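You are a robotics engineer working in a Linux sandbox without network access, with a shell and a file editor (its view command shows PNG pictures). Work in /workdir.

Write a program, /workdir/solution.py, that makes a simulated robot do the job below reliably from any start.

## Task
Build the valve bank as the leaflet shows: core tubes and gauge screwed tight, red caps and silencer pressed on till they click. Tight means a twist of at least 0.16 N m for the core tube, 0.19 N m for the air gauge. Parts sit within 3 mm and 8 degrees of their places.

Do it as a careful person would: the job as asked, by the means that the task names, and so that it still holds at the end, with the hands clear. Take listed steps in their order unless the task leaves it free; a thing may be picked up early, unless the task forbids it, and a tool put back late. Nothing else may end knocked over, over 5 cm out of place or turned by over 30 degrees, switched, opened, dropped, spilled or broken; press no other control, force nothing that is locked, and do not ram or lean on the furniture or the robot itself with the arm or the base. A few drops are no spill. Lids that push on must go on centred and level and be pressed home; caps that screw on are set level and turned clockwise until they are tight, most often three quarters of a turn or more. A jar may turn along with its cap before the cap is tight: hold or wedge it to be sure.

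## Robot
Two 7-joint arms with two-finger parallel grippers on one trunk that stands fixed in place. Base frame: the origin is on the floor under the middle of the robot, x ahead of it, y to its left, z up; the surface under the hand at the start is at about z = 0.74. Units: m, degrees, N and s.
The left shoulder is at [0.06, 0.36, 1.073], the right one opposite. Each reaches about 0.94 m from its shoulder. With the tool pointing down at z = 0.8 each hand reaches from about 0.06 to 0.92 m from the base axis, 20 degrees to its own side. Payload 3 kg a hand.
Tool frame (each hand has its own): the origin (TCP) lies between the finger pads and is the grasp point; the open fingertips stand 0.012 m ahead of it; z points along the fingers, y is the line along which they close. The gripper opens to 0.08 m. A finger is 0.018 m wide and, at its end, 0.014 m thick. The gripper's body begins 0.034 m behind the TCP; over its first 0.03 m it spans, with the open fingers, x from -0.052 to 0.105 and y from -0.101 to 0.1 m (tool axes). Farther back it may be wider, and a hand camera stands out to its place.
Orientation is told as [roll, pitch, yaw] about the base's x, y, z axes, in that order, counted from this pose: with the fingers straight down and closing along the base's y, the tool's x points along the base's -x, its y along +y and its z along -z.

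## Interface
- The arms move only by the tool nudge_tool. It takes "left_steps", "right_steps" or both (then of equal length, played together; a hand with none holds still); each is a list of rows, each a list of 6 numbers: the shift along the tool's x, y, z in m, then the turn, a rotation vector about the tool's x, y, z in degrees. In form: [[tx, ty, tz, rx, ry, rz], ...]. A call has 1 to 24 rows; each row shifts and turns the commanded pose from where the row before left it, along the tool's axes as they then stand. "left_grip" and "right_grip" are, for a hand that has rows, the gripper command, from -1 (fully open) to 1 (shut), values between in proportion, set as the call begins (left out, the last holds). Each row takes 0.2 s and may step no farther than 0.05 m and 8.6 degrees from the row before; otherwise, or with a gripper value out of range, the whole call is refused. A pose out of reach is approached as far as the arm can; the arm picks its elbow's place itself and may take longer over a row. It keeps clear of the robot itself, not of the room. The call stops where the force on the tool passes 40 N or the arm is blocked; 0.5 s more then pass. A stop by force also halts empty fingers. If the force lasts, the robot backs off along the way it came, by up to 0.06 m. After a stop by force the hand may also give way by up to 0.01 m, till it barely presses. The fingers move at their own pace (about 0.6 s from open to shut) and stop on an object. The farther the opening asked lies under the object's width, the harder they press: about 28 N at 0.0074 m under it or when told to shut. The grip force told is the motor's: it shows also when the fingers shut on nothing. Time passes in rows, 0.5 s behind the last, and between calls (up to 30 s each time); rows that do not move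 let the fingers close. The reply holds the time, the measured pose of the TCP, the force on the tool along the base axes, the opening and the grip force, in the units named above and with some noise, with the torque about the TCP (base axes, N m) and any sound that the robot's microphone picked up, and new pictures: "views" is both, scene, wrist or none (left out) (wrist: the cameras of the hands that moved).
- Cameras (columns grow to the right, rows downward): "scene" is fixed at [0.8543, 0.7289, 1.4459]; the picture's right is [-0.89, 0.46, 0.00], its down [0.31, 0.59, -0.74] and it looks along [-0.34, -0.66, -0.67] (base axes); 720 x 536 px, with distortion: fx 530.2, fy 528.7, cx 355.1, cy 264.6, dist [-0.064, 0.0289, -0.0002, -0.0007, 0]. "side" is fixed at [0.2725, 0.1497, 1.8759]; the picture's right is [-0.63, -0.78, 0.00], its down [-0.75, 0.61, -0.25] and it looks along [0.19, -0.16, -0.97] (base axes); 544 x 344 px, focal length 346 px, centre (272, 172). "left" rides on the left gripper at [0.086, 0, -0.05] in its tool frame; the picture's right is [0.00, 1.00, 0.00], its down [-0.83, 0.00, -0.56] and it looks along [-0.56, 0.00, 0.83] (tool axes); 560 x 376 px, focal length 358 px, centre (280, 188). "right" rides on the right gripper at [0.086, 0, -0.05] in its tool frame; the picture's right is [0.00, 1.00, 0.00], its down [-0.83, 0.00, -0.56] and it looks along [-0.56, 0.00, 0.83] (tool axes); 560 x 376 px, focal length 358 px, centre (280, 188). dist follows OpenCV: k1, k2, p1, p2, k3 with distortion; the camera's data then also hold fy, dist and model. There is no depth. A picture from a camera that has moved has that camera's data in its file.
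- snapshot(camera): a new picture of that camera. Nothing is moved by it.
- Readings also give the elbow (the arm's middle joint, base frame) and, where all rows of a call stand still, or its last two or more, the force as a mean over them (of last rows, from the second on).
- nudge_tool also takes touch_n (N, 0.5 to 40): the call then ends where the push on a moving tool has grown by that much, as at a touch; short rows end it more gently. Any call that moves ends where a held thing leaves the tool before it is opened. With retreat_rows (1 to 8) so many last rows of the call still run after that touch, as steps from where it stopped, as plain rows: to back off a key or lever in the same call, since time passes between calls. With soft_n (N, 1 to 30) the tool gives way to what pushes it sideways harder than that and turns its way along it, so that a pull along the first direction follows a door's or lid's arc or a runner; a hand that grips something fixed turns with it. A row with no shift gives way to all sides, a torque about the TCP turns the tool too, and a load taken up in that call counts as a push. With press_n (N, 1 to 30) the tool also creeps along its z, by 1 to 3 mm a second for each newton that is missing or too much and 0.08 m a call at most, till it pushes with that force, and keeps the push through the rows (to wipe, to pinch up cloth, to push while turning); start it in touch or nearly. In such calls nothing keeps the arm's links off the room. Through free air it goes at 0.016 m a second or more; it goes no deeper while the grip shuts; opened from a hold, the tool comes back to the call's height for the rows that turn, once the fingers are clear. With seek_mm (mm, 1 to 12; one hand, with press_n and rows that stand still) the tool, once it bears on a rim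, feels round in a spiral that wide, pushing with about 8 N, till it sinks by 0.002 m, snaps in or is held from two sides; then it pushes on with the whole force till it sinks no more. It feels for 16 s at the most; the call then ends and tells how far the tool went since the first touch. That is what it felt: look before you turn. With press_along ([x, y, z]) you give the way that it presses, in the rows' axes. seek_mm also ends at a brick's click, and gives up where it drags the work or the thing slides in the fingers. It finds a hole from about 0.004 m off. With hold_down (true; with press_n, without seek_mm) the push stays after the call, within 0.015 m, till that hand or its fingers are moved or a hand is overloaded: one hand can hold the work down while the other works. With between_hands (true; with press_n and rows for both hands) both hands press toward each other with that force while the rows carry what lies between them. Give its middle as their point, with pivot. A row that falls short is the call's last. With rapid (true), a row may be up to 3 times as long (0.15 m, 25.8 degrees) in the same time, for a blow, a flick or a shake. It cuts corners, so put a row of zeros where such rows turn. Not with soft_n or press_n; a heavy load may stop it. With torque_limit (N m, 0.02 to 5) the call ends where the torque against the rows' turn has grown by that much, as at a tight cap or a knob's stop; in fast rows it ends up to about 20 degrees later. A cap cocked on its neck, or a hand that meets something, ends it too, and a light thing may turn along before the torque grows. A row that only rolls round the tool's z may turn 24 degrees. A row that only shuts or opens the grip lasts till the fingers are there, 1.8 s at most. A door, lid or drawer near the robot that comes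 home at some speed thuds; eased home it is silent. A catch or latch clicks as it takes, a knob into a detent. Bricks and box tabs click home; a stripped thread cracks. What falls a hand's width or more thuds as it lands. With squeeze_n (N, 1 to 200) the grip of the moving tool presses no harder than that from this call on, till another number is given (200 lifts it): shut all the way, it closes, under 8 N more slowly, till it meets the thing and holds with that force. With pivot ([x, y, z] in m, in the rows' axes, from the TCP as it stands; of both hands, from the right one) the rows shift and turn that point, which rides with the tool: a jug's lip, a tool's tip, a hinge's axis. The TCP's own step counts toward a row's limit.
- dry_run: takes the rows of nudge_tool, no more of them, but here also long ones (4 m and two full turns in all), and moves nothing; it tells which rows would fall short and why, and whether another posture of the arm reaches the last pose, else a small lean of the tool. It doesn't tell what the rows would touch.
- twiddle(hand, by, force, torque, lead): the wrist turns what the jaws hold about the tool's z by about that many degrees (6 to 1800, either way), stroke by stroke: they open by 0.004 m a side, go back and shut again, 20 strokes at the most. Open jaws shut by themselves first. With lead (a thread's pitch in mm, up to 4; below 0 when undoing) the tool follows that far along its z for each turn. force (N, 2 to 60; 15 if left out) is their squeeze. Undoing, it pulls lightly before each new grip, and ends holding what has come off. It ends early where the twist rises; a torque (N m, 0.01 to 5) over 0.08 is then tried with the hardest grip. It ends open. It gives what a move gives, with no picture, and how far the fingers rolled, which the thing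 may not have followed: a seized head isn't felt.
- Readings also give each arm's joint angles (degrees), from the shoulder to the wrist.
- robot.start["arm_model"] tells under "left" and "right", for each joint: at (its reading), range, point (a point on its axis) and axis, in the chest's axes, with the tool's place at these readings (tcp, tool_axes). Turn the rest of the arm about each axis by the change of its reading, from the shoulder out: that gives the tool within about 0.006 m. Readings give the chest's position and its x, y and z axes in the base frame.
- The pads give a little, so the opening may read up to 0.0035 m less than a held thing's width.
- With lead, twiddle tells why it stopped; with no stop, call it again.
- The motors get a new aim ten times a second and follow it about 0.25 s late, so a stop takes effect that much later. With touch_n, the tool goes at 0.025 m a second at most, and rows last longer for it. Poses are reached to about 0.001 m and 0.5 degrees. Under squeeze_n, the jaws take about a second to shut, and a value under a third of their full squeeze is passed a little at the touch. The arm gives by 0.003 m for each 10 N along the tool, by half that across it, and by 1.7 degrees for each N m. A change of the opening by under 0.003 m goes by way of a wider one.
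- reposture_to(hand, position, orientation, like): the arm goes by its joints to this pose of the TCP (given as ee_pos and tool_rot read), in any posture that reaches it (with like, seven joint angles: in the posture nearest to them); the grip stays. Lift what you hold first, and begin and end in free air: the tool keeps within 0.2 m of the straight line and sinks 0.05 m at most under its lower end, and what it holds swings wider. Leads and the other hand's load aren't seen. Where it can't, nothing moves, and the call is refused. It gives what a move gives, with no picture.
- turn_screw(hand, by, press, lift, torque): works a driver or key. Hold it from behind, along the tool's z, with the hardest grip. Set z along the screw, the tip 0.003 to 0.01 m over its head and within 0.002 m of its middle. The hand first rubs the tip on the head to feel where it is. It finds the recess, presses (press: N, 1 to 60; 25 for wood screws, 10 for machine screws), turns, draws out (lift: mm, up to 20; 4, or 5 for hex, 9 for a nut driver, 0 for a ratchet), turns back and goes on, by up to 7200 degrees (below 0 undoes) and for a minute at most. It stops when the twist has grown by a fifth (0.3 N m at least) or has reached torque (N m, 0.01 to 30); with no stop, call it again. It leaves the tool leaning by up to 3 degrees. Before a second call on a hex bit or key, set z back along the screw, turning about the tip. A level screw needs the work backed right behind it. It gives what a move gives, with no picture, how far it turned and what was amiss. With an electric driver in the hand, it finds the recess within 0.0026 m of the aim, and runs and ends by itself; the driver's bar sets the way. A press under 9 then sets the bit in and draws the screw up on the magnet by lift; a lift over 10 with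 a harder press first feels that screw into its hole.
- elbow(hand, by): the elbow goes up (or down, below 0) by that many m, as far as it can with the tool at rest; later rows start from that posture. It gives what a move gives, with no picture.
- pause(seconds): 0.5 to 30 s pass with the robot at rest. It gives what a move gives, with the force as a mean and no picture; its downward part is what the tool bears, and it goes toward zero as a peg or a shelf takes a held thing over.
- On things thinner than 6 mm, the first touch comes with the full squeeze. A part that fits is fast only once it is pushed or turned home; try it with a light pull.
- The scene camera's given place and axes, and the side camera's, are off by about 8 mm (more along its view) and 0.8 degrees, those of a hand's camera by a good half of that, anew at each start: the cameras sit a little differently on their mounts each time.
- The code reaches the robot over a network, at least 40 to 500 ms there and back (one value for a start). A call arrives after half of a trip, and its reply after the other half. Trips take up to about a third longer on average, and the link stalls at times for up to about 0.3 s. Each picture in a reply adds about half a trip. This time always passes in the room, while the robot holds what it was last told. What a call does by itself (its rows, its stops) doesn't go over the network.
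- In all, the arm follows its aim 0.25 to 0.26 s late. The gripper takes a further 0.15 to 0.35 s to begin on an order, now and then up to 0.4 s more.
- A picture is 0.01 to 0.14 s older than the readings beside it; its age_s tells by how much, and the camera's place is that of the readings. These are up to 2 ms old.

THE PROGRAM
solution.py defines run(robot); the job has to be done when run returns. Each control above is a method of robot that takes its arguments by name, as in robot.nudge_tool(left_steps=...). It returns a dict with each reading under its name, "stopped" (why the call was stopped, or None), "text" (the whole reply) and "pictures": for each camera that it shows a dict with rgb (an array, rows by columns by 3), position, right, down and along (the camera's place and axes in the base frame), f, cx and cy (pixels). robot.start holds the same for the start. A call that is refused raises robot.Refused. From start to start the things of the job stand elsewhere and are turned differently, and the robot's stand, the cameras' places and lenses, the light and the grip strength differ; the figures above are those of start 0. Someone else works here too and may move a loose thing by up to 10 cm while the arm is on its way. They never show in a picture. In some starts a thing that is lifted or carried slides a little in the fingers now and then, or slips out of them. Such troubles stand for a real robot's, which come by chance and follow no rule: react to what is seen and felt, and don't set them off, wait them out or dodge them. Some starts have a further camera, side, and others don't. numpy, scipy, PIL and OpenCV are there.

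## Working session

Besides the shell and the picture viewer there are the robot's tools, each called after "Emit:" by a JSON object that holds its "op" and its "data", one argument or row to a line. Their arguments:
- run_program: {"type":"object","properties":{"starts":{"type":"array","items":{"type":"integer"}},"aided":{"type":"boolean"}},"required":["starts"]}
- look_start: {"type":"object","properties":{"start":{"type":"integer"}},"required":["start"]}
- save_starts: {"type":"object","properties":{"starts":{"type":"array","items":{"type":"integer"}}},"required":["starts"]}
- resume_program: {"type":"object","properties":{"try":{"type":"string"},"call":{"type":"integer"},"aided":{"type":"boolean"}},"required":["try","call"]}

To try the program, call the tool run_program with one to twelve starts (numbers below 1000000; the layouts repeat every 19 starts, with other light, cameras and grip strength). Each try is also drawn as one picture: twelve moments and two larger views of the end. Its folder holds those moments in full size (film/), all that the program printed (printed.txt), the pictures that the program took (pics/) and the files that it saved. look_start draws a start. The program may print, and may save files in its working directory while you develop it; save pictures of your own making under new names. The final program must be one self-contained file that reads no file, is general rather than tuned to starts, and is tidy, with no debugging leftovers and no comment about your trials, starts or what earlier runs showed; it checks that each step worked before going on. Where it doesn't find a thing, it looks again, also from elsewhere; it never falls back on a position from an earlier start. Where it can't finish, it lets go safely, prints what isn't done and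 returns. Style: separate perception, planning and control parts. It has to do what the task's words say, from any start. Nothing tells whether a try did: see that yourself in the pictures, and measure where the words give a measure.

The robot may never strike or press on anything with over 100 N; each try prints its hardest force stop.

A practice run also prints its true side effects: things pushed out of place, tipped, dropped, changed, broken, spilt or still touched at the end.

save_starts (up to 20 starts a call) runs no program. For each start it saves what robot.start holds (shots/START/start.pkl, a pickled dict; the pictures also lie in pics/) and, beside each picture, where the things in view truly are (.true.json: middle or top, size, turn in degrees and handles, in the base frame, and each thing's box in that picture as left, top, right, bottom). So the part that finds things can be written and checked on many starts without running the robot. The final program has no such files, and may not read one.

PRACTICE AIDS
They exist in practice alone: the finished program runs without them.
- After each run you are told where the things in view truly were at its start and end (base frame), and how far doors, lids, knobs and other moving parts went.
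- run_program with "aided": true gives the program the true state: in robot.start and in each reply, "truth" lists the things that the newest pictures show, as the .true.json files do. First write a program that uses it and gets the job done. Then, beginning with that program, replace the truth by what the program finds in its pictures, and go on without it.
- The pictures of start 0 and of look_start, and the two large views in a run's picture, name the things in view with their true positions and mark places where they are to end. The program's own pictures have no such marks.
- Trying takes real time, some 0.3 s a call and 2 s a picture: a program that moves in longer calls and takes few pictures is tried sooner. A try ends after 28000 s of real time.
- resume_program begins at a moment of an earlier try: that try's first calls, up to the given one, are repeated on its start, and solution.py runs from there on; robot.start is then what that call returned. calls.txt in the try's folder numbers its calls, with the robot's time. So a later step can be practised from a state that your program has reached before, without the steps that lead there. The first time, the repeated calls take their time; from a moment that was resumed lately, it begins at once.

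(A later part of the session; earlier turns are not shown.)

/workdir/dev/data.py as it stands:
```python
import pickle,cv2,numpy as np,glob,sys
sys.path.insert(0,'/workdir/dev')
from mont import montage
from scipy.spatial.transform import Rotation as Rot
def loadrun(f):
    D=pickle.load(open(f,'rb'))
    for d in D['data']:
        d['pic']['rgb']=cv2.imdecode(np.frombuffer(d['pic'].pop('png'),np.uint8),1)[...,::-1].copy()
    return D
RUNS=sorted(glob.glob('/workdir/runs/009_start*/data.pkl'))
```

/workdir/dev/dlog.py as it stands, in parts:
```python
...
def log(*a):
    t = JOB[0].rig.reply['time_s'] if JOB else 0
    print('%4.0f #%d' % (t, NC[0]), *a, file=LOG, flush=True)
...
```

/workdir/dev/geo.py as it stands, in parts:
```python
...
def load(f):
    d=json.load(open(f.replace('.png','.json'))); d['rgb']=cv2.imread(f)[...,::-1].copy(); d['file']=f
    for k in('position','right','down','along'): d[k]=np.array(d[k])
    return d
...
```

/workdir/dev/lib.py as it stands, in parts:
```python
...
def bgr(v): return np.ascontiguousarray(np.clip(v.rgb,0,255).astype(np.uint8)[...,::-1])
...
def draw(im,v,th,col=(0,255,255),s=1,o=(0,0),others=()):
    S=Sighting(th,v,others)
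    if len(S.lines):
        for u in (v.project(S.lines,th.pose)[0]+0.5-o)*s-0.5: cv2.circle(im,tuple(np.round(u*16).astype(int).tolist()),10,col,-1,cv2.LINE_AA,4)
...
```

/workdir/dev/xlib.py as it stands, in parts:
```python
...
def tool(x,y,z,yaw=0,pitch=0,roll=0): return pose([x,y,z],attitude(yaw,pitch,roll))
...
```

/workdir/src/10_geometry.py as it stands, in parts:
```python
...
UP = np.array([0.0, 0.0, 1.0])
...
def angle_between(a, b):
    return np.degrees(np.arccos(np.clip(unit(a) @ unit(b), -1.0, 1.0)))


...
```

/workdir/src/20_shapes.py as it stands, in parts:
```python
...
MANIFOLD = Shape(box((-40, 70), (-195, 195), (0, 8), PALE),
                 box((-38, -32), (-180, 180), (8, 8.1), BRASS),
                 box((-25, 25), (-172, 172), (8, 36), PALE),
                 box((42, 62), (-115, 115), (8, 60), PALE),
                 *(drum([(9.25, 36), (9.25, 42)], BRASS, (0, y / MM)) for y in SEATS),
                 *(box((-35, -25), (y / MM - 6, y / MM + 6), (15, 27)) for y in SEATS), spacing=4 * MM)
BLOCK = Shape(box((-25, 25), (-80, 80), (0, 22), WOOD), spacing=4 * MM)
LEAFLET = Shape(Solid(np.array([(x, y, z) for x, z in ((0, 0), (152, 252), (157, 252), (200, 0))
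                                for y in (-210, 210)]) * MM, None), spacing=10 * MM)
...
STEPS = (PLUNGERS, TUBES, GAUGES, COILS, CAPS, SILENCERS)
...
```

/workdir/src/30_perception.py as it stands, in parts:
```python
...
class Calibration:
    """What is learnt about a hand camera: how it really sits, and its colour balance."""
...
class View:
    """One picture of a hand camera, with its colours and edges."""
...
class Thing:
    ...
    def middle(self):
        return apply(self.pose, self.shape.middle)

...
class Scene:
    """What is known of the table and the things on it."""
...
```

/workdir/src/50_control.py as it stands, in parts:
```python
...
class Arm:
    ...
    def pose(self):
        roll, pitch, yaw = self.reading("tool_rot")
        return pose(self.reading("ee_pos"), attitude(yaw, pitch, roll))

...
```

```bash
cd /workdir; sed -n '20,26p' view/mon.txt; cut -c1-190 runs/011_start19/log.txt
```

```text
17:50:26
Mem:            3991         817        3044          13         347        3174
17:50:56
 114 #87 manifold (0.5682 -0.0200) 0.01 err 0.13 
 114 #87 survey: plunger 4 core tube 4 air gauge 1 coil 4 cap 4 silencer 1 blocks 2 leaflets 1 odd:  cpu 46
 114 #88 MOVE plunger(0.5451 0.4451 0.7588) t0 s0.62 left [0.545 0.445 0.776 y-40 p0] o0.028 -> [0.568 0.070 0.804 y-75 p0] seat c-6.0 
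 148 #90   aim v28 corr (-0.4 0.2) s0.87 TRUE d=(0.3 -0.3 0.2) tilt 0 yaw 30.0  
 164 #100   hand v29 SLID (-0.0 0.0 -0.4) (-0 -0 0) s0.57 gap 0.0108 TRUE d=(0.1 0.3 0.5) tilt 0 yaw 6.0
 169 #102   in foot 27.3 TRUE d=(-0.2 -0.0 0.2) tilt 0 yaw 6.0 
 176 #106 MOVE plunger(0.4773 -0.3823 0.7588) t0 s0.68 right [0.477 -0.382 0.776 y30 p0] o0.028 -> [0.568 -0.110 0.804 y75 p0] seat c-6.0 
 180 #108   aim v30 corr (-0.4 0.0) s0.84 TRUE d=(0.1 0.3 0.2) tilt 0 yaw -116.0  
 193 #116   hand v31  s0.50 gap 0.0107 TRUE d=(-0.5 0.9 0.0) tilt 1 yaw -72.0
 201 #122   in foot 28.4 TRUE d=(-0.2 -0.0 0.2) tilt 1 yaw -72.0 
 204 #125 MOVE plunger(0.4576 -0.1805 0.7588) t0 s0.85 right [0.458 -0.181 0.776 y70 p0] o0.028 -> [0.568 -0.050 0.804 y75 p0] seat c-5.1 
 208 #127   aim v32 corr (-0.9 -0.7) s0.75 TRUE d=(0.3 0.2 0.2) tilt 0 yaw -121.0  
 219 #134   hand v33 SLID (-0.0 0.0 -0.7) (0 0 -0) s0.70 gap 0.0108 TRUE d=(0.2 0.6 1.0) tilt 0 yaw -116.0
 226 #139   in foot 27.4 TRUE d=(-0.2 -0.0 0.2) tilt 0 yaw -115.0 
 233 #143 MOVE plunger(0.4512 0.1524 0.7588) t0 s0.68 left [0.451 0.152 0.776 y-50 p0] o0.028 -> [0.568 0.010 0.804 y-75 p0] seat c-4.5 
 238 #145   aim v34 corr (-0.4 1.1) s0.77 TRUE d=(0.2 -0.5 0.2) tilt 0 yaw -157.0  
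 250 #153   hand v35 SLID (0.0 0.0 -1.1) (0 0 -0) s0.59 gap 0.011 TRUE d=(0.7 -0.1 0.9) tilt 0 yaw 178.0
 258 #159   in foot 27.1 TRUE d=(-0.2 -0.0 0.2) tilt 0 yaw 179.0 
 261 #162 MOVE core tube(0.6720 0.4356 0.7668) t0 s0.80 left [0.672 0.436 0.775 y-40 p0] o0.033 -> [0.568 0.070 0.811 y60 p0] seat c-5.7 
 270 #164   aim v36 corr (-0.2 0.2) s0.86 TRUE d=(0.2 0.2 0.2) tilt 0 yaw -53.0  
 284 #172   hand v37 SLID (0.0 0.0 -0.4) (0 -0 0) s0.46 gap 0.0165 TRUE d=(0.1 -0.4 0.5) tilt 0 yaw 47.0
 293 #178   in foot 39.0 TRUE d=(-0.2 -0.0 3.2) tilt 0 yaw 47.0 
 348 #216   run_down TRUE d=(-0.2 -0.0 0.2) tilt 0 yaw 60.0 
 360 #226   tighten True z 0.7965 TRUE d=(-0.2 -0.0 0.2) tilt 0 yaw 56.0 
 366 #229 MOVE core tube(0.7109 -0.1691 0.7668) t0 s0.81 right [0.711 -0.169 0.775 y50 p0] o0.033 -> [0.568 -0.050 0.811 y-150 p0] seat c-2.3 
 371 #231   aim v38 corr (0.2 0.2) s0.91 TRUE d=(-0.1 -0.1 0.2) tilt 0 yaw 17.0  
 385 #238   hand v39 SLID (0.0 0.0 0.4) (0 0 0) s0.48 gap 0.0168 TRUE d=(0.2 0.2 0.7) tilt 0 yaw 177.0
 392 #241   in foot 39.1 TRUE d=(-0.2 -0.0 3.2) tilt 0 yaw 177.0 
 441 #274   run_down TRUE d=(-0.2 -0.0 0.2) tilt 0 yaw -172.0 
 459 #287   tighten True z 0.7963 TRUE d=(-0.2 -0.0 0.2) tilt 0 yaw -174.0 
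 461 #289 MOVE core tube(0.4031 0.1497 0.7668) t0 s0.80 right [0.403 0.150 0.775 y100 p0] o0.033 -> [0.568 0.010 0.811 y-150 p0] seat c-0.4 
 466 #291   aim v40 corr (-0.2 0.4) s0.82 TRUE d=(0.1 -0.1 0.2) tilt 0 yaw -141.0  
 481 #301   hand v41 SLID (-0.0 -0.0 -1.3) (-0 0 -0) s0.55 gap 0.0166 TRUE d=(1.0 0.5 1.3) tilt 0 yaw -31.0
 490 #307   in foot 38.4 TRUE d=(-0.2 -0.0 3.2) tilt 0 yaw -33.0 
 538 #337   run_down TRUE d=(-0.2 -0.0 0.2) tilt 0 yaw -10.0 
 553 #346   tighten True z 0.7973 TRUE d=(-0.2 -0.0 0.2) tilt 0 yaw -22.0 
 555 #348 MOVE core tube(0.8008 -0.4150 0.7668) t0 s0.80 right [0.801 -0.415 0.775 y40 p0] o0.033 -> [0.568 -0.110 0.811 y-165 p0] seat c1.5 
 561 #350   aim v42 corr (0.2 0.2) s0.87 TRUE d=(-0.0 -0.2 0.2) tilt 0 yaw -140.0  
 574 #357   hand v43 SLID (0.0 0.0 0.2) (0 -0 0) s0.49 gap 0.0169 TRUE d=(0.7 0.1 1.7) tilt 0 yaw 15.0
 581 #360   in foot 38.2 TRUE d=(-0.2 -0.0 3.2) tilt 0 yaw 15.0 
 629 #390   run_down TRUE d=(-0.2 -0.0 0.2) tilt 0 yaw 37.0 
 645 #401   tighten True z 0.7974 TRUE d=(-0.2 -0.0 0.2) tilt 0 yaw 25.0 
 647 #403 MOVE air gauge(0.6256 -0.1687 0.7672) t0 s1.05 right [0.626 -0.169 0.782 y150 p0] o0.057 -> [0.568 -0.170 0.803 y-150 p0] seat c-3.2 
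 651 #405   aim v44 corr (-0.7 0.6) s0.96   
 658 #410   STOP stopped in row 8 (right hand): the held thing left the tool; the commanded pose is now the measured one
 660 #410   TROUBLE in carry the right arm was held up: stopped in row 8 (right hand): the held thing left the tool; the commanded pose is now the measured one
 667 #415   update v45 lacks ['air gauge'] 
 675 #418   update v46 lacks ['air gauge'] cpu 17
 698 #422   update v47 lacks ['air gauge'] cpu 21
 698 #422   comb air gauge (0.0 0.0 1.0) lacks True 
 726 #425   update v48 lacks ['air gauge'] cpu 10
 739 #428   update v49 lacks ['air gauge'] 
 745 #431   update v50 lacks ['air gauge'] 
 749 #434   update v51 lacks ['air gauge'] 
 755 #437   update v52 lacks ['air gauge'] 
 759 #440   update v53 lacks ['air gauge'] 
 765 #443   update v54 lacks ['air gauge'] 
 773 #446   update v55 lacks ['air gauge'] 
 782 #449   update v56 lacks ['air gauge'] 
 788 #452   update v57 lacks ['air gauge'] 
 795 #455   update v58 lacks ['air gauge'] 
 801 #458   update v59 lacks ['air gauge'] 
 809 #462   update v60 lacks ['air gauge'] cpu 7
 819 #465   update v61 lacks ['air gauge'] cpu 9
 832 #468   update v62 lacks ['air gauge'] cpu 9
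 848 #471   update v63 lacks ['air gauge'] 
 848 #472   veto left hand would fall short: row 1 (row 1: the arm would meet the other arm; short by 0.26 m and 20.0 degrees; another posture of the arm reaches the last pose)
 848 #473   veto left hand would fall short: row 1 (row 1: the arm would meet the other arm; short by 0.054 m and 6.0 degrees; another posture of the arm reaches the last pose)
 848 #474   veto left hand would fall short: row 1 (row 1: the arm would meet the other arm; short by 0.401 m and 25.0 degrees; another posture of the arm reaches the last pose)
 848 #475   veto left hand would fall short: row 1 (row 1: joint 2, 4 at its end (1 is at the shoulder); short by 0.212 m and 0.0 degrees; another posture of the arm reaches the last pose)
 855 #477 END cpu 196
```

View /workdir/runs/011_start37/film.png

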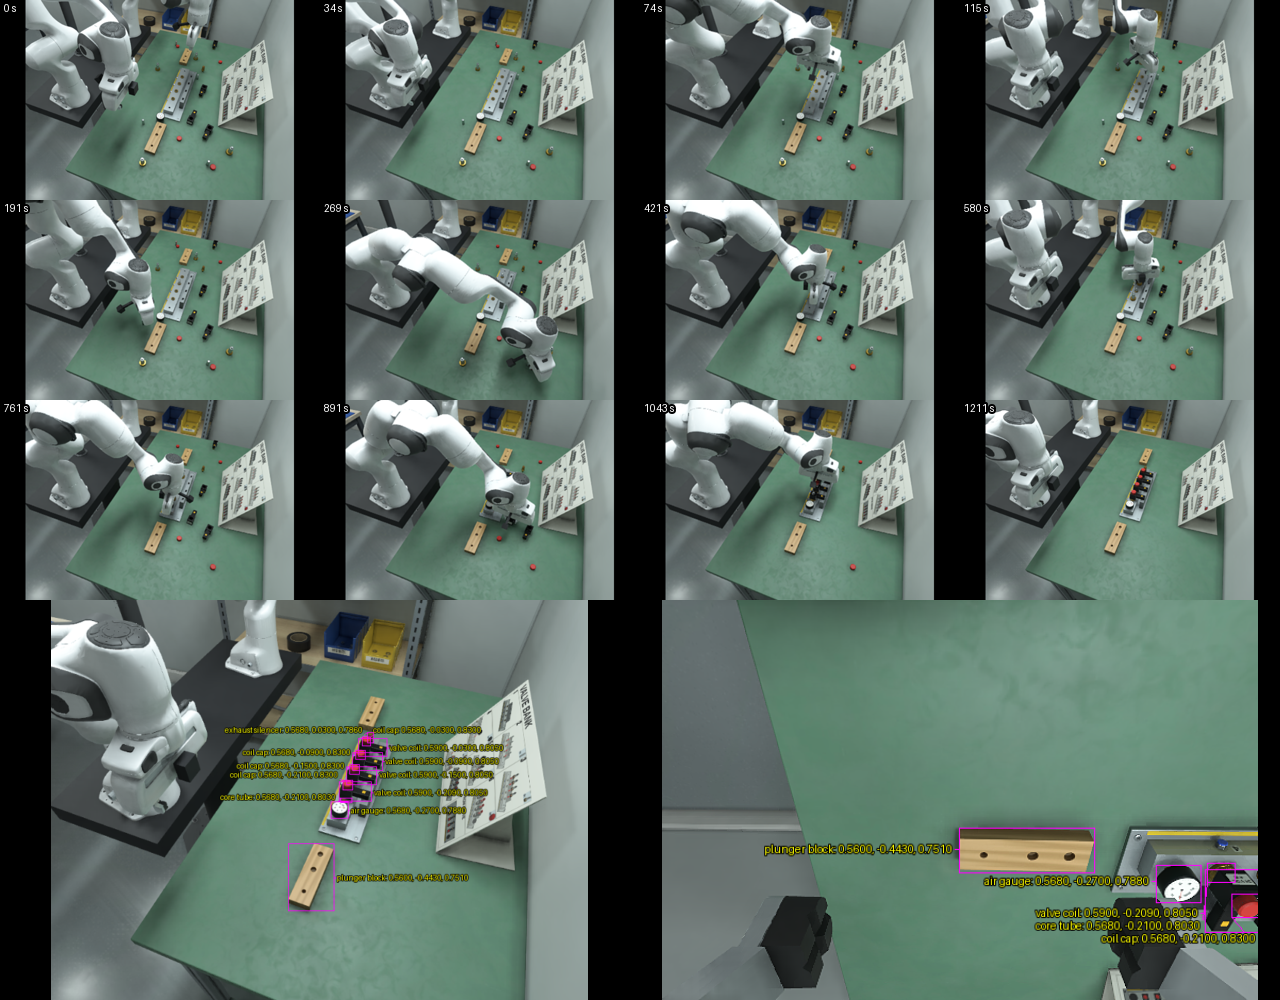

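```bash
cd /workdir; grep -E '^(40[5-9]|41[0-3]|47[5-7]) ' runs/011_start19/replies.txt | cut -c1-420; grep -E 'Mem|python3.13' view/mon.txt | awk '/Mem/{if($3>m)m=$3} /python/{if($1>r)r=$1} END{print m,r}'; ls runs/011_start19 runs/011_start19/pics | head -20; cat > dev/rv.py <<'EOF'
exec(open('/workdir/dev/lib.py').read())
KN={k.name:k for k in STEPS}
def records(run):
    f=open(f'/workdir/runs/{run}/views.pkl','rb'); L=[]
    while True:
        try: L.append(pickle.load(f))
        except EOFError: return L
def view_of(d):
    p=dict(d['pic']); p['rgb']=cv2.imdecode(np.frombuffer(p.pop('png'),np.uint8),1)[...,::-1].copy()
    v=View(p,d['tcp'],d['gap'],Calibration(d['mount'],d['gain'])); v.truth=d['truth']; return v
def thing(t): return Thing(KN[t[0]].shape,t[1],KN[t[0]],t[2])
def scene_at(run,d):
    M,inl,far,hs,L,B=pickle.load(open(f'/workdir/runs/{run}/scene.pkl','rb')); sc=Scene.__new__(Scene); sc.manifold=Thing(MANIFOLD,M); sc.inland,sc.far_edge,sc.heights=inl.astype(np.float32),far,hs.astype(float)
    sc.leaflets=[Thing(LEAFLET,p) for p in L]; sc.blocks=[Thing(BLOCK,p) for p in B]; sc.fitted=[thing(t) for t in d['fitted']]; sc.loose=[thing(t) for t in d['loose']]; return sc
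def desc(p): return '%s%s t%d s%.2f'%(p.kind.name,p.middle.round(4),angle_between(p.pose[:3,2],UP),p.score)
def sheet(ims,cols,f='/workdir/view/a.png'):
    h=max(i.shape[0] for i in ims); w=max(i.shape[1] for i in ims); S=np.zeros((h*-(-len(ims)//cols),w*cols,3),np.uint8)
    for k,i in enumerate(ims): S[k//cols*h:k//cols*h+i.shape[0],k%cols*w:k%cols*w+i.shape[1]]=i
    cv2.imwrite(f,S)
if __name__=='__main__':
    R=records(sys.argv[1]); ims=[bgr(view_of(R[int(n)])) for n in sys.argv[2:]]; sheet(ims,min(2,len(ims)))
EOF
python dev/rv.py 011_start19 44 45 46 47
```

```text
405 t=650.7 right n=1 {'views': 'wrist'} p=[0.6253 -0.1682 0.8423] r=[0.1 0.2 150.2] F=[0.3 -0.5 -1.0] T=[-0.01 0.0 0.01] gap=0.0574 gf=0.0 el=1.3002 q=[-12.6 32.4 31.8 115.9 -27.1 38.8 -113.5] 
406 t=652.1 right n=2 {'right_grip': -0.42500000000000004} p=[0.6249 -0.1672 0.8368] r=[0.1 0.2 150.2] F=[0.1 0.1 0.6] T=[-0.05 0.01 0.05] gap=0.0574 gf=0.1 el=1.3003 q=[-12.2 33.0 31.4 115.9 -27.6 38.3 -113.0] 
407 t=655.1 right n=12 {'touch_n': 6} p=[0.6251 -0.1676 0.7825] r=[0.1 0.2 150.3] F=[0.0 0.6 -1.1] T=[0.02 0.0 0.02] gap=0.0574 gf=0.2 el=1.2695 q=[-9.0 39.5 27.1 114.1 -32.0 33.7 -110.3] 
408 t=655.8 right n=1 {} p=[0.625 -0.1678 0.7825] r=[0.1 0.2 150.2] F=[0.5 -0.4 0.2] T=[0.0 0.0 0.0] gap=0.0574 gf=0.1 el=1.2696 q=[-9.0 39.5 27.1 114.1 -32.0 33.7 -110.3] 
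409 t=657.5 right n=1 {'squeeze_n': 200 'right_grip': 1.0} p=[0.625 -0.1678 0.7823] r=[0.1 0.2 150.2] F=[0.3 0.3 0.4] T=[-0.01 0.01 0.01] gap=0.041 gf=44.0 el=1.2716 q=[-9.0 39.5 27.1 114.1 -32.0 33.7 -110.3] 
410 t=659.7 right n=15 {} p=[0.6073 -0.1692 0.8538] r=[0.2 0.2 169.6] F=[-1.1 -0.5 0.7] T=[0.01 -0.04 -0.04] gap=0.0001 gf=33.9 el=1.3145 q=[-17.4 30.0 36.7 119.8 -28.9 39.0 -130.9] stopped in row 8 (right hand): the held thing left the tool; the commanded pose is now the measured one
411 t=660.4 right n=1 {'squeeze_n': 200 'right_grip': 1.0} p=[0.6074 -0.169 0.8537] r=[0.2 0.2 169.6] F=[0.3 0.0 0.2] T=[-0.01 -0.01 0.01] gap=0.0001 gf=33.8 el=1.3145 q=[-17.4 30.0 36.8 119.8 -28.9 38.9 -130.9] 
412 t=661.6 right n=3 {} p=[0.607 -0.1691 0.8835] r=[0.2 0.2 169.6] F=[0.0 0.7 0.2] T=[-0.01 0.03 -0.03] gap=0.0001 gf=34.3 el=1.3245 q=[-19.4 26.5 39.4 120.0 -25.6 41.7 -133.0] 
413 dry right {'stopped': None, 'every row is in reach': ''} every row is in reach
475 dry left {'stopped': None, 'left hand would fall short': 'row 1 (row 1: joint 2, 4 at its end (1 is at the shoulder); short by 0.212 m and 0.0 degrees; another posture of the arm reaches the last pose)'} left hand would fall short: row 1 (row 1: joint 2, 4 at its end (1 is at the shoulder); short by 0.212 m and 0.0 degrees; another posture of the arm reaches the last pose)
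476 t=853.8 left n=10 {'squeeze_n': 200 'left_grip': -1.0} p=[0.3021 0.3023 0.9292] r=[0.0 -0.1 -50.4] F=[-0.3 0.8 -0.3] T=[-0.02 -0.04 0.02] gap=0.0797 gf=0.1 el=1.0459 q=[-43.7 -98.6 74.4 173.7 75.5 100.3 -87.9] left hand out of reach, approached as far as the arm can: row 2 (row 2: the arm would meet the robot's body; short by 0.018 m and 4.0 degrees)
477 t=854.7 left n=8 {'squeeze_n': 200 'left_grip': -1.0} p=[0.3021 0.3023 0.9292] r=[0.0 0.0 -50.4] F=[0.4 0.1 0.7] T=[0.03 0.0 -0.01] gap=0.0797 gf=0.0 el=1.0459 q=[-43.7 -98.6 74.4 173.6 75.4 100.3 -87.9] left hand out of reach, approached as far as the arm can: row 1 (row 1: the arm would meet the robot's body; short by 0.037 m and 7.0 degrees)
1929 941136
runs/011_start19:
calls.txt
film
film.png
log.txt
pics
printed.txt
replies.txt
scene.pkl
solution.py
views.pkl

runs/011_start19/pics:
000_left.json
000_left.png
000_right.json
000_right.png
000_scene.json
000_scene.png
000_side.json
```

View /workdir/view/a.png

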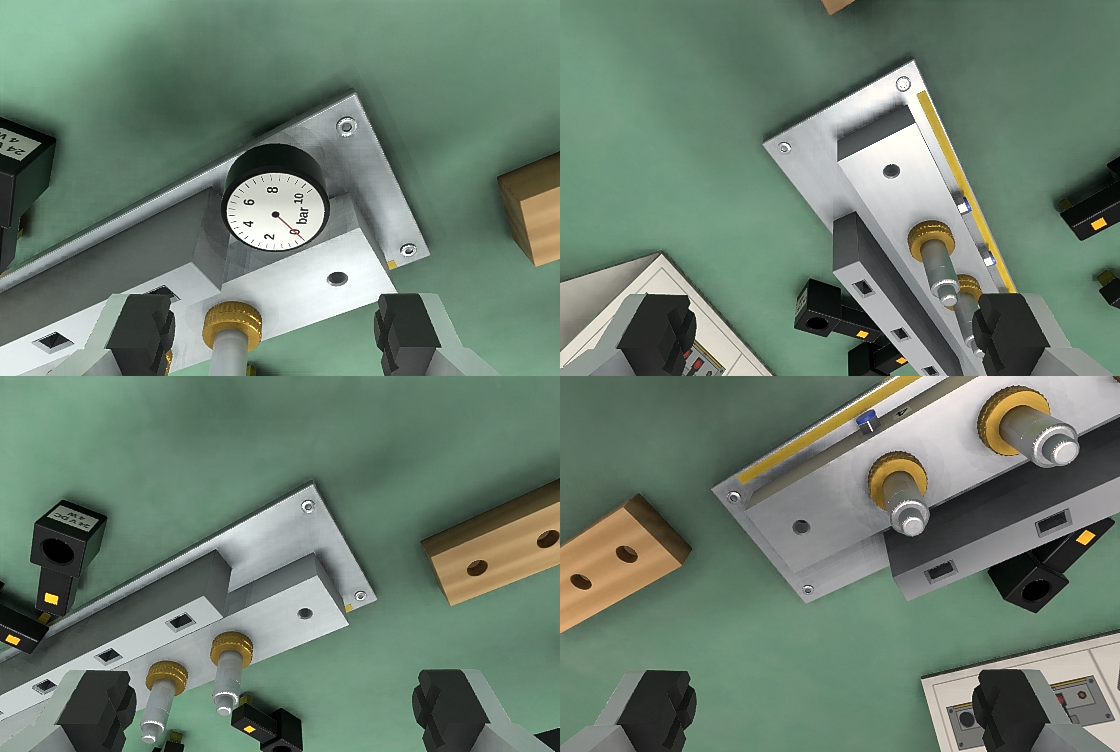

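```bash
cd /workdir; ls runs/011_start19/film; python - <<'EOF'
import cv2,glob
F=sorted(glob.glob('/workdir/runs/011_start19/film/*'))
im=cv2.imread('/workdir/runs/011_start19/film.png'); print(im.shape)
cv2.imwrite('/workdir/view/a.png',im[400:])
EOF
```

```text
00_0s.png
01_26s.png
02_66s.png
03_95s.png
04_164s.png
05_207s.png
06_289s.png
07_357s.png
08_490s.png
09_606s.png
10_805s.png
11_855s.png
(1000, 1280, 3)
```

View /workdir/view/a.png

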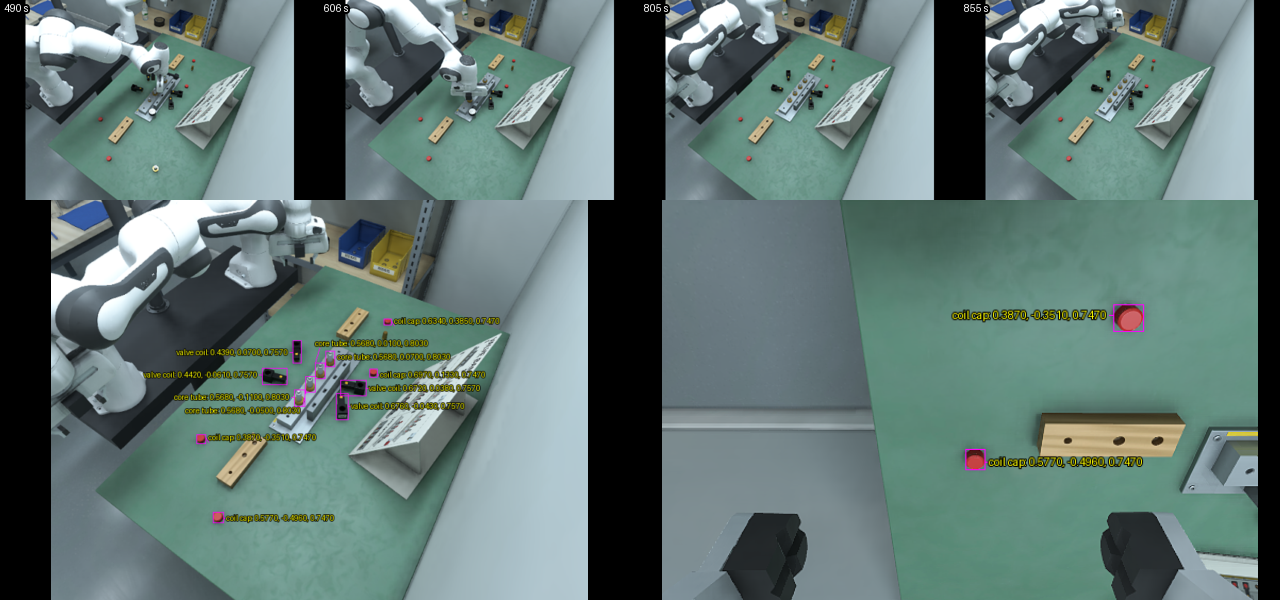

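```bash
cd /workdir; python - <<'EOF'
exec(open('/workdir/dev/rv.py').read().split("if __name__")[0])
R=records('011_start19'); ims=[cv2.resize(bgr(view_of(R[n])),None,fx=0.55,fy=0.55,interpolation=cv2.INTER_AREA) for n in range(48,64)]; sheet(ims,4)
for n in (45,46,63): print([(t['name'],t['centre']) for t in R[n]['truth'] if t['name'] not in ('valve plunger','core tube','valve coil','coil cap')])
EOF
grep -n -i -E 'thud|heard' runs/011_start19/calls.txt runs/011_start19/replies.txt | head; sed -n '405,412p' runs/011_start19/calls.txt | cut -c1-200; cat runs/011_start19/printed.txt
```

```text
[]
[]
[]
405 650.7 s nudge_tool
406 652.1 s nudge_tool
407 655.1 s nudge_tool
408 655.8 s nudge_tool
409 657.5 s nudge_tool
410 659.7 s nudge_tool
411 660.4 s nudge_tool
412 661.6 s nudge_tool
Trying again: the right arm was held up: stopped in row 8 (right hand): the held thing left the tool; the commanded pose is now the measured one.
Giving up: the left arm was held up: the pose is out of reach.
Not parked: the left arm was held up: the pose is out of reach.
Not fitted: 1 x air gauge, 4 x coil, 4 x cap, 1 x silencer.
```

View /workdir/view/a.png

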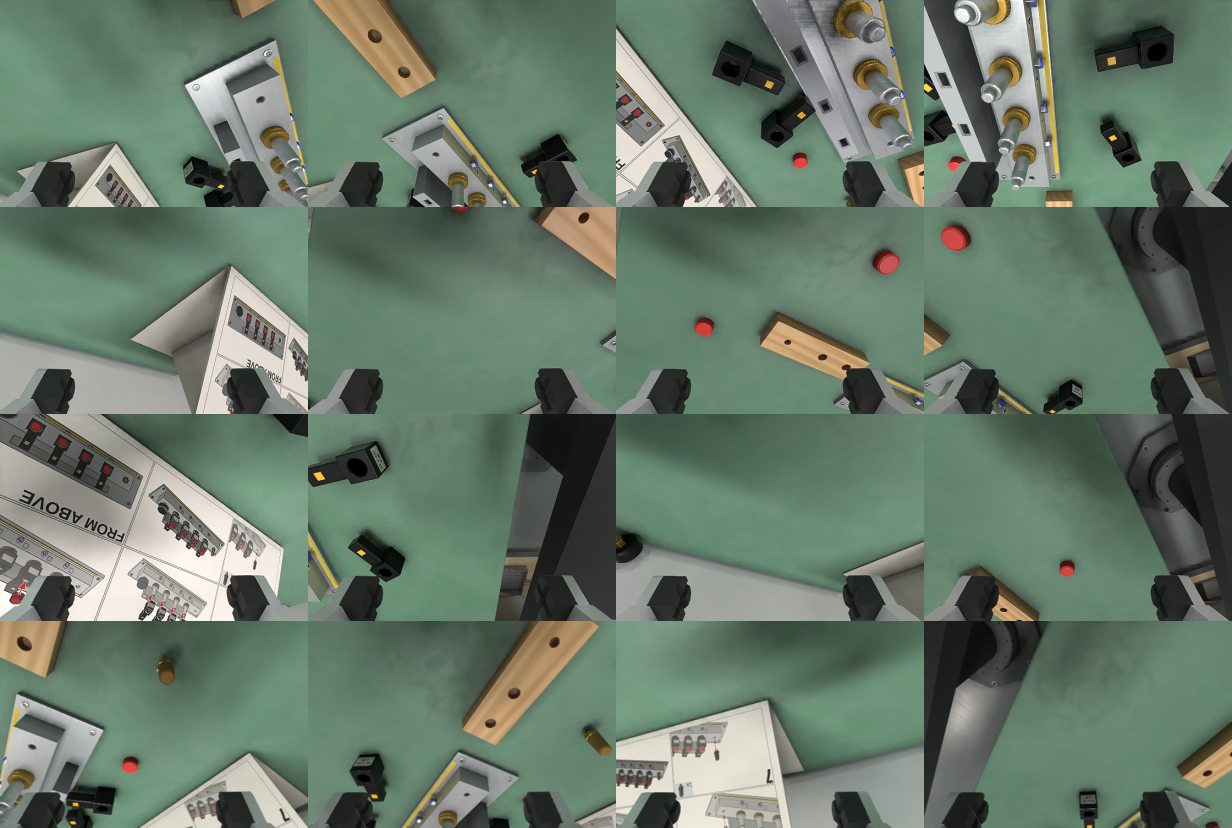

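```bash
cd /workdir; cat > dev/sl.sh <<'EOF'
# short log: only what is unusual
for r in "$@"; do echo "== $r"; grep -E 'survey|TABLE|REPLAN|TROUBLE|STOP|HEARD|SEEK|NEW|comb|veto|ELBOW|False|Trace|Error|END|p-?[1-9]|SLID \(.*[2-9]\.[0-9]\)' /workdir/runs/$r/log.txt | cut -c1-${W:-170}; done
EOF
sh dev/sl.sh 011_start37; echo; awk '/MOVE air gauge/{f=1} f' runs/011_start29/log.txt | grep -v update | cut -c1-175 | head -48; grep -c update runs/011_start29/log.txt
```

```text
== 011_start37
 122 #87 survey: plunger 4 core tube 4 air gauge 1 coil 4 cap 4 silencer 1 blocks 2 leaflets 1 odd:  cpu 68
 180 #101   push 8 SEEK foot 26.8  
 214 #120   push 8 SEEK foot 27.8  
 247 #137   push 8 SEEK foot 27.6  
 284 #157   push 8 SEEK foot 27.4  
 594 #345 MOVE core tube(0.8940 -0.3956 0.7668) t0 s0.70 right [0.892 -0.396 0.775 y0 p-15] o0.033 -> [0.430 -0.002 0.775 y90 p-15] TABLE c5.0 
 620 #357   hand v43 SLID (2.2 -0.0 -1.9) (0 2 -0) s0.62 gap 0.0164 TRUE d=(-0.5 -2.6 2.6) tilt 0 yaw -163.0
 865 #501   push 8 SEEK foot 48.0  
 919 #523   push 8 SEEK foot 48.0  
 962 #542   push 8 SEEK foot 47.3  
1085 #603   push 8 SEEK foot 82.7  
1128 #626   push 8 SEEK foot 82.9  
1170 #648   push 8 SEEK foot 83.8  
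1211 #669 END cpu 142

 859 #433 MOVE air gauge(0.4534 -0.1106 0.7595) t90 s0.91 right [0.437 -0.108 0.765 y-9 p-25] o0.057 -> [0.669 -0.125 0.805 y-75 p65] seat c8.0 
 866 #435   aim v48 corr (1.9 -0.2) s0.90   
 884 #443   hand v49 SLID (-9.0 0.0 -8.5) (-0 8 -0) s0.51 gap 0.0407 
 892 #448   in foot 25.4  
 916 #457   TROUBLE in run_down the air gauge is not on its seat
 959 #469   comb air gauge (0.0 0.0 1.0) lacks True 
1287 #534   NEW plunger(0.9089 -0.0480 0.7458) t90 s0.52 
1374 #561   NEW plunger(0.9048 0.3265 0.7458) t90 s0.59 
1410 #571   comb air gauge (0.0 0.0 1.0) lacks True cpu 7
1410 #571   comb air gauge (0.8 0.0 0.6) lacks True cpu 135
1410 #571   comb air gauge (1.0 0.0 0.0) lacks False cpu 142
1444 #573 MOVE air gauge(0.6685 -0.1238 0.7955) t90 s0.68 right [0.666 -0.115 0.801 y107 p0] o0.057 -> [0.530 0.009 0.765 y90 p0] TABLE c-5.8 
1450 #575   aim v83 corr (1.1 1.2) s0.60   
1468 #582   hand v84  s0.38 gap 0.0407 
1476 #586   set air gauge(0.5304 -0.0001 0.7595) t90 s0.60  
1483 #588 MOVE air gauge(0.5304 -0.0001 0.7595) t90 s0.60 left [0.530 0.016 0.765 y-90 p-25] o0.057 -> [0.663 -0.121 0.805 y-165 p65] seat c4.5 
1490 #590   aim v85 corr (-0.2 -1.0) s0.91   
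1509 #598   hand v86 SLID (2.3 0.0 -2.9) (0 -5 0) s-1.00 gap 0.0408 
1509 #598   TROUBLE in insert the air gauge has slid too far in the fingers
1519 #602   hand v87 SLID (-14.4 -0.1 -6.1) (-0 16 -0) s0.40 gap 0.0408 
1527 #606   set air gauge(0.5314 -0.0017 0.7595) t89 s0.91  
1527 #607 MOVE air gauge(0.5314 -0.0017 0.7595) t89 s0.91 left [0.531 0.007 0.765 y-89 p0] o0.057 -> [0.530 0.009 0.765 y-90 p0] TABLE c-2.9 
1536 #609   aim v88 REPLAN air gauge(0.5312 0.0071 0.7595) t89 s1.09 s1.09   
1536 #610 MOVE air gauge(0.5312 0.0071 0.7595) t89 s1.09 left [0.531 0.023 0.765 y-89 p-25] o0.057 -> [0.663 -0.121 0.805 y-165 p65] seat c4.4 
1544 #612   aim v89 corr (0.1 -1.7) s0.92   
1561 #619   hand v90 SLID (2.1 0.0 -3.5) (0 -5 0) s0.47 gap 0.0406 
1570 #623   in foot 29.3  
1667 #669   run_down  
1686 #680   tighten True z 0.8032  
1688 #682 MOVE coil(0.7763 0.4407 0.7562) t0 s0.83 left [0.783 0.462 0.765 y-107 p0] o0.046 -> [0.668 0.120 0.813 y0 p0] seat c-3.3 
1696 #684   aim v91 corr (-0.1 -0.0) s0.98 TRUE d=(-0.1 0.3 0.8) tilt 0 yaw 163.0  
1711 #691   hand v92  s-1.00 gap 0.0299 TRUE d=(-0.1 0.3 1.5) tilt 0 yaw -90.0
1727 #696   push 8 SEEK foot 47.4  
1727 #696   in foot 47.4 TRUE d=(-0.4 -0.3 0.8) tilt 0 yaw -91.0 
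1735 #700 MOVE coil(0.5839 -0.1729 0.7562) t0 s0.85 right [0.587 -0.151 0.776 y81 p0] o0.046 -> [0.668 -0.060 0.824 y-180 p0] seat c0.4 
1741 #702   aim v93 corr (0.0 -0.4) s0.85 TRUE d=(0.1 0.3 0.8) tilt 0 yaw 171.0  
1756 #709   hand v94  s0.64 gap 0.0295 TRUE d=(-0.8 -0.6 0.8) tilt 0 yaw -91.0
1766 #713   in foot 47.9 TRUE d=(-0.5 -0.3 0.8) tilt 0 yaw -91.0 
1778 #718 MOVE coil(0.4305 0.0005 0.7563) t0 s0.98 left [0.430 0.023 0.765 y-90 p0] o0.046 -> [0.668 0.060 0.813 y0 p0] seat c1.4 
1784 #720   aim v95 corr (-0.3 1.0) s0.96 TRUE d=(-0.3 0.5 0.7) tilt 0 yaw -180.0  
1801 #729   hand v96  s-1.00 gap 0.0297 TRUE d=(-0.1 -0.3 1.0) tilt 0 yaw -90.0
1811 #733   in foot 48.3 TRUE d=(-0.4 -0.3 0.7) tilt 0 yaw -90.0 
1820 #737 MOVE coil(0.7859 -0.1062 0.7562) t0 s0.83 right [0.792 -0.128 0.776 y105 p0] o0.046 -> [0.668 0.000 0.824 y0 p0] seat c3.6 
1827 #739   aim v97 corr (-0.3 0.2) s0.93 TRUE d=(0.5 -0.0 0.8) tilt 0 yaw 16.0  
1841 #745   hand v98 SLID (-0.5 -0.0 -1.1) (-0 3 0) s0.73 gap 0.0295 TRUE d=(-0.5 0.0 2.3) tilt 0 yaw -90.0
1856 #749   push 8 SEEK foot 46.8  
1856 #749   in foot 46.8 TRUE d=(-0.5 0.7 0.7) tilt 0 yaw -90.0 
1859 #752 MOVE cap(0.6232 -0.3168 0.7470) t0 s0.96 right [0.623 -0.317 0.753 y50 p0] o0.040 -> [0.668 -0.060 0.836 y90 p0] seat c-6.0 
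33
```

```bash
cd /workdir; grep -E 'manifold|hand v| in foot' runs/011_start37/log.txt | cut -c11-130 | head -14; sed -n '97,101p' runs/011_start37/replies.txt | cut -c1-330; cat > dev/h1.py <<'EOF'
exec(open('/workdir/dev/rv.py').read().split("if __name__")[0])
def inhand(run,ns,cols=4):
    R=records(run); ims=[]
    for n in ns:
        d=R[n]; v=view_of(d); L=thing(d['load']); th=Thing(L.shape,v.tool@L.pose,L.kind)
        o=np.array([160,166]); im=cv2.resize(bgr(v)[166:376,160:400],None,fx=1.4,fy=1.4,interpolation=cv2.INTER_CUBIC); draw(im,v,th,(255,0,255),1.4,o); ims.append(im)
    return ims
if __name__=='__main__':
    sheet(inhand('011_start29',[49,84,86,90,92,94,100])+inhand('011_start19',[29,37])+inhand('011_start37',[43,49,65]),4)
EOF
python dev/h1.py
```

```text
anifold (0.5681 -0.1196) 0.02 err 0.10 
 hand v29  s0.48 gap 0.0112 TRUE d=(-0.3 -0.1 0.6) tilt 1 yaw 19.0
  in foot 26.8 TRUE d=(-1.1 -0.4 0.2) tilt 1 yaw 18.0 
  hand v31  s0.58 gap 0.0115 TRUE d=(0.4 0.5 0.0) tilt 0 yaw -112.0
  in foot 27.8 TRUE d=(-0.2 0.6 0.2) tilt 1 yaw -111.0 
  hand v33 SLID (-0.0 -0.0 0.6) (0 -0 -0) s0.55 gap 0.0111 TRUE d=(0.5 -0.5 0.2) tilt 1 yaw 60.0
  in foot 27.6 TRUE d=(-0.1 -0.4 0.2) tilt 1 yaw 60.0 
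  hand v35  s0.60 gap 0.0113 TRUE d=(0.2 0.5 0.2) tilt 0 yaw -52.0
  in foot 27.4 TRUE d=(-0.2 0.6 0.2) tilt 1 yaw -53.0 
  hand v37 SLID (-0.0 -0.0 -0.4) (-0 0 0) s0.47 gap 0.0167 TRUE d=(0.3 -0.2 1.4) tilt 0 yaw -173.0
  in foot 38.9 TRUE d=(-0.1 -0.4 3.2) tilt 0 yaw -173.0 
  hand v39 SLID (0.0 0.0 -0.6) (0 -0 0) s0.60 gap 0.0164 TRUE d=(0.5 0.3 1.4) tilt 0 yaw -176.0
  in foot 38.3 TRUE d=(-0.2 -0.4 3.2) tilt 0 yaw -178.0 
  hand v41 SLID (-0.0 0.0 -0.2) (-0 0 -0) s0.46 gap 0.0166 TRUE d=(0.1 0.8 -0.0) tilt 0 yaw 97.0
97 t=168.0 left n=14 {} p=[0.5683 -0.0889 0.8377] r=[0.1 0.0 -89.7] F=[0.2 0.2 -0.1] T=[0.01 0.01 0.0] gap=0.0112 gf=20.9 el=1.2169 q=[2.0 53.2 48.2 93.9 -46.8 55.0 -22.5] 
98 t=168.8 left n=1 {'views': 'wrist'} p=[0.5683 -0.0889 0.8376] r=[0.1 0.0 -89.7] F=[0.6 0.0 -0.8] T=[-0.04 0.01 -0.01] gap=0.0112 gf=21.0 el=1.2169 q=[2.0 53.2 48.2 93.9 -46.8 55.0 -22.5] 
99 t=170.3 left n=3 {} p=[0.5682 -0.0894 0.8222] r=[0.1 0.0 -89.7] F=[-0.5 0.6 -0.6] T=[0.0 0.03 -0.01] gap=0.0112 gf=21.2 el=1.2089 q=[2.8 54.5 47.0 93.5 -47.6 53.8 -22.2] 
100 t=172.1 left n=11 {'touch_n': 4} p=[0.5678 -0.0896 0.816] r=[0.1 0.0 -89.7] F=[0.0 0.2 -1.0] T=[0.01 0.0 0.03] gap=0.0112 gf=21.2 el=1.2058 q=[3.2 55.0 46.4 93.3 -47.8 53.3 -22.1] stopped in row 6 (left hand): the force on the tool changed by as much as was asked; the commanded pose now lies on the row's line, as far along a
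101 t=179.6 left n=3 {'press_n': 8 'press_along': [-0.0 -0.0017453283658983088 0.9999984769132877] 'seek_mm': 3} p=[0.567 -0.0898 0.8028] r=[0.9 -0.4 -89.5] F=[2.3 0.2 -0.8] T=[-0.02 -0.03 -0.02] gap=0.0111 gf=20.9 el=1.2066 q=[4.2 55.4 44.7 93.9 -48.6 50.9 -21.0] the left tool went since the first touch: [-0.001, 0.0003, -0.000
```

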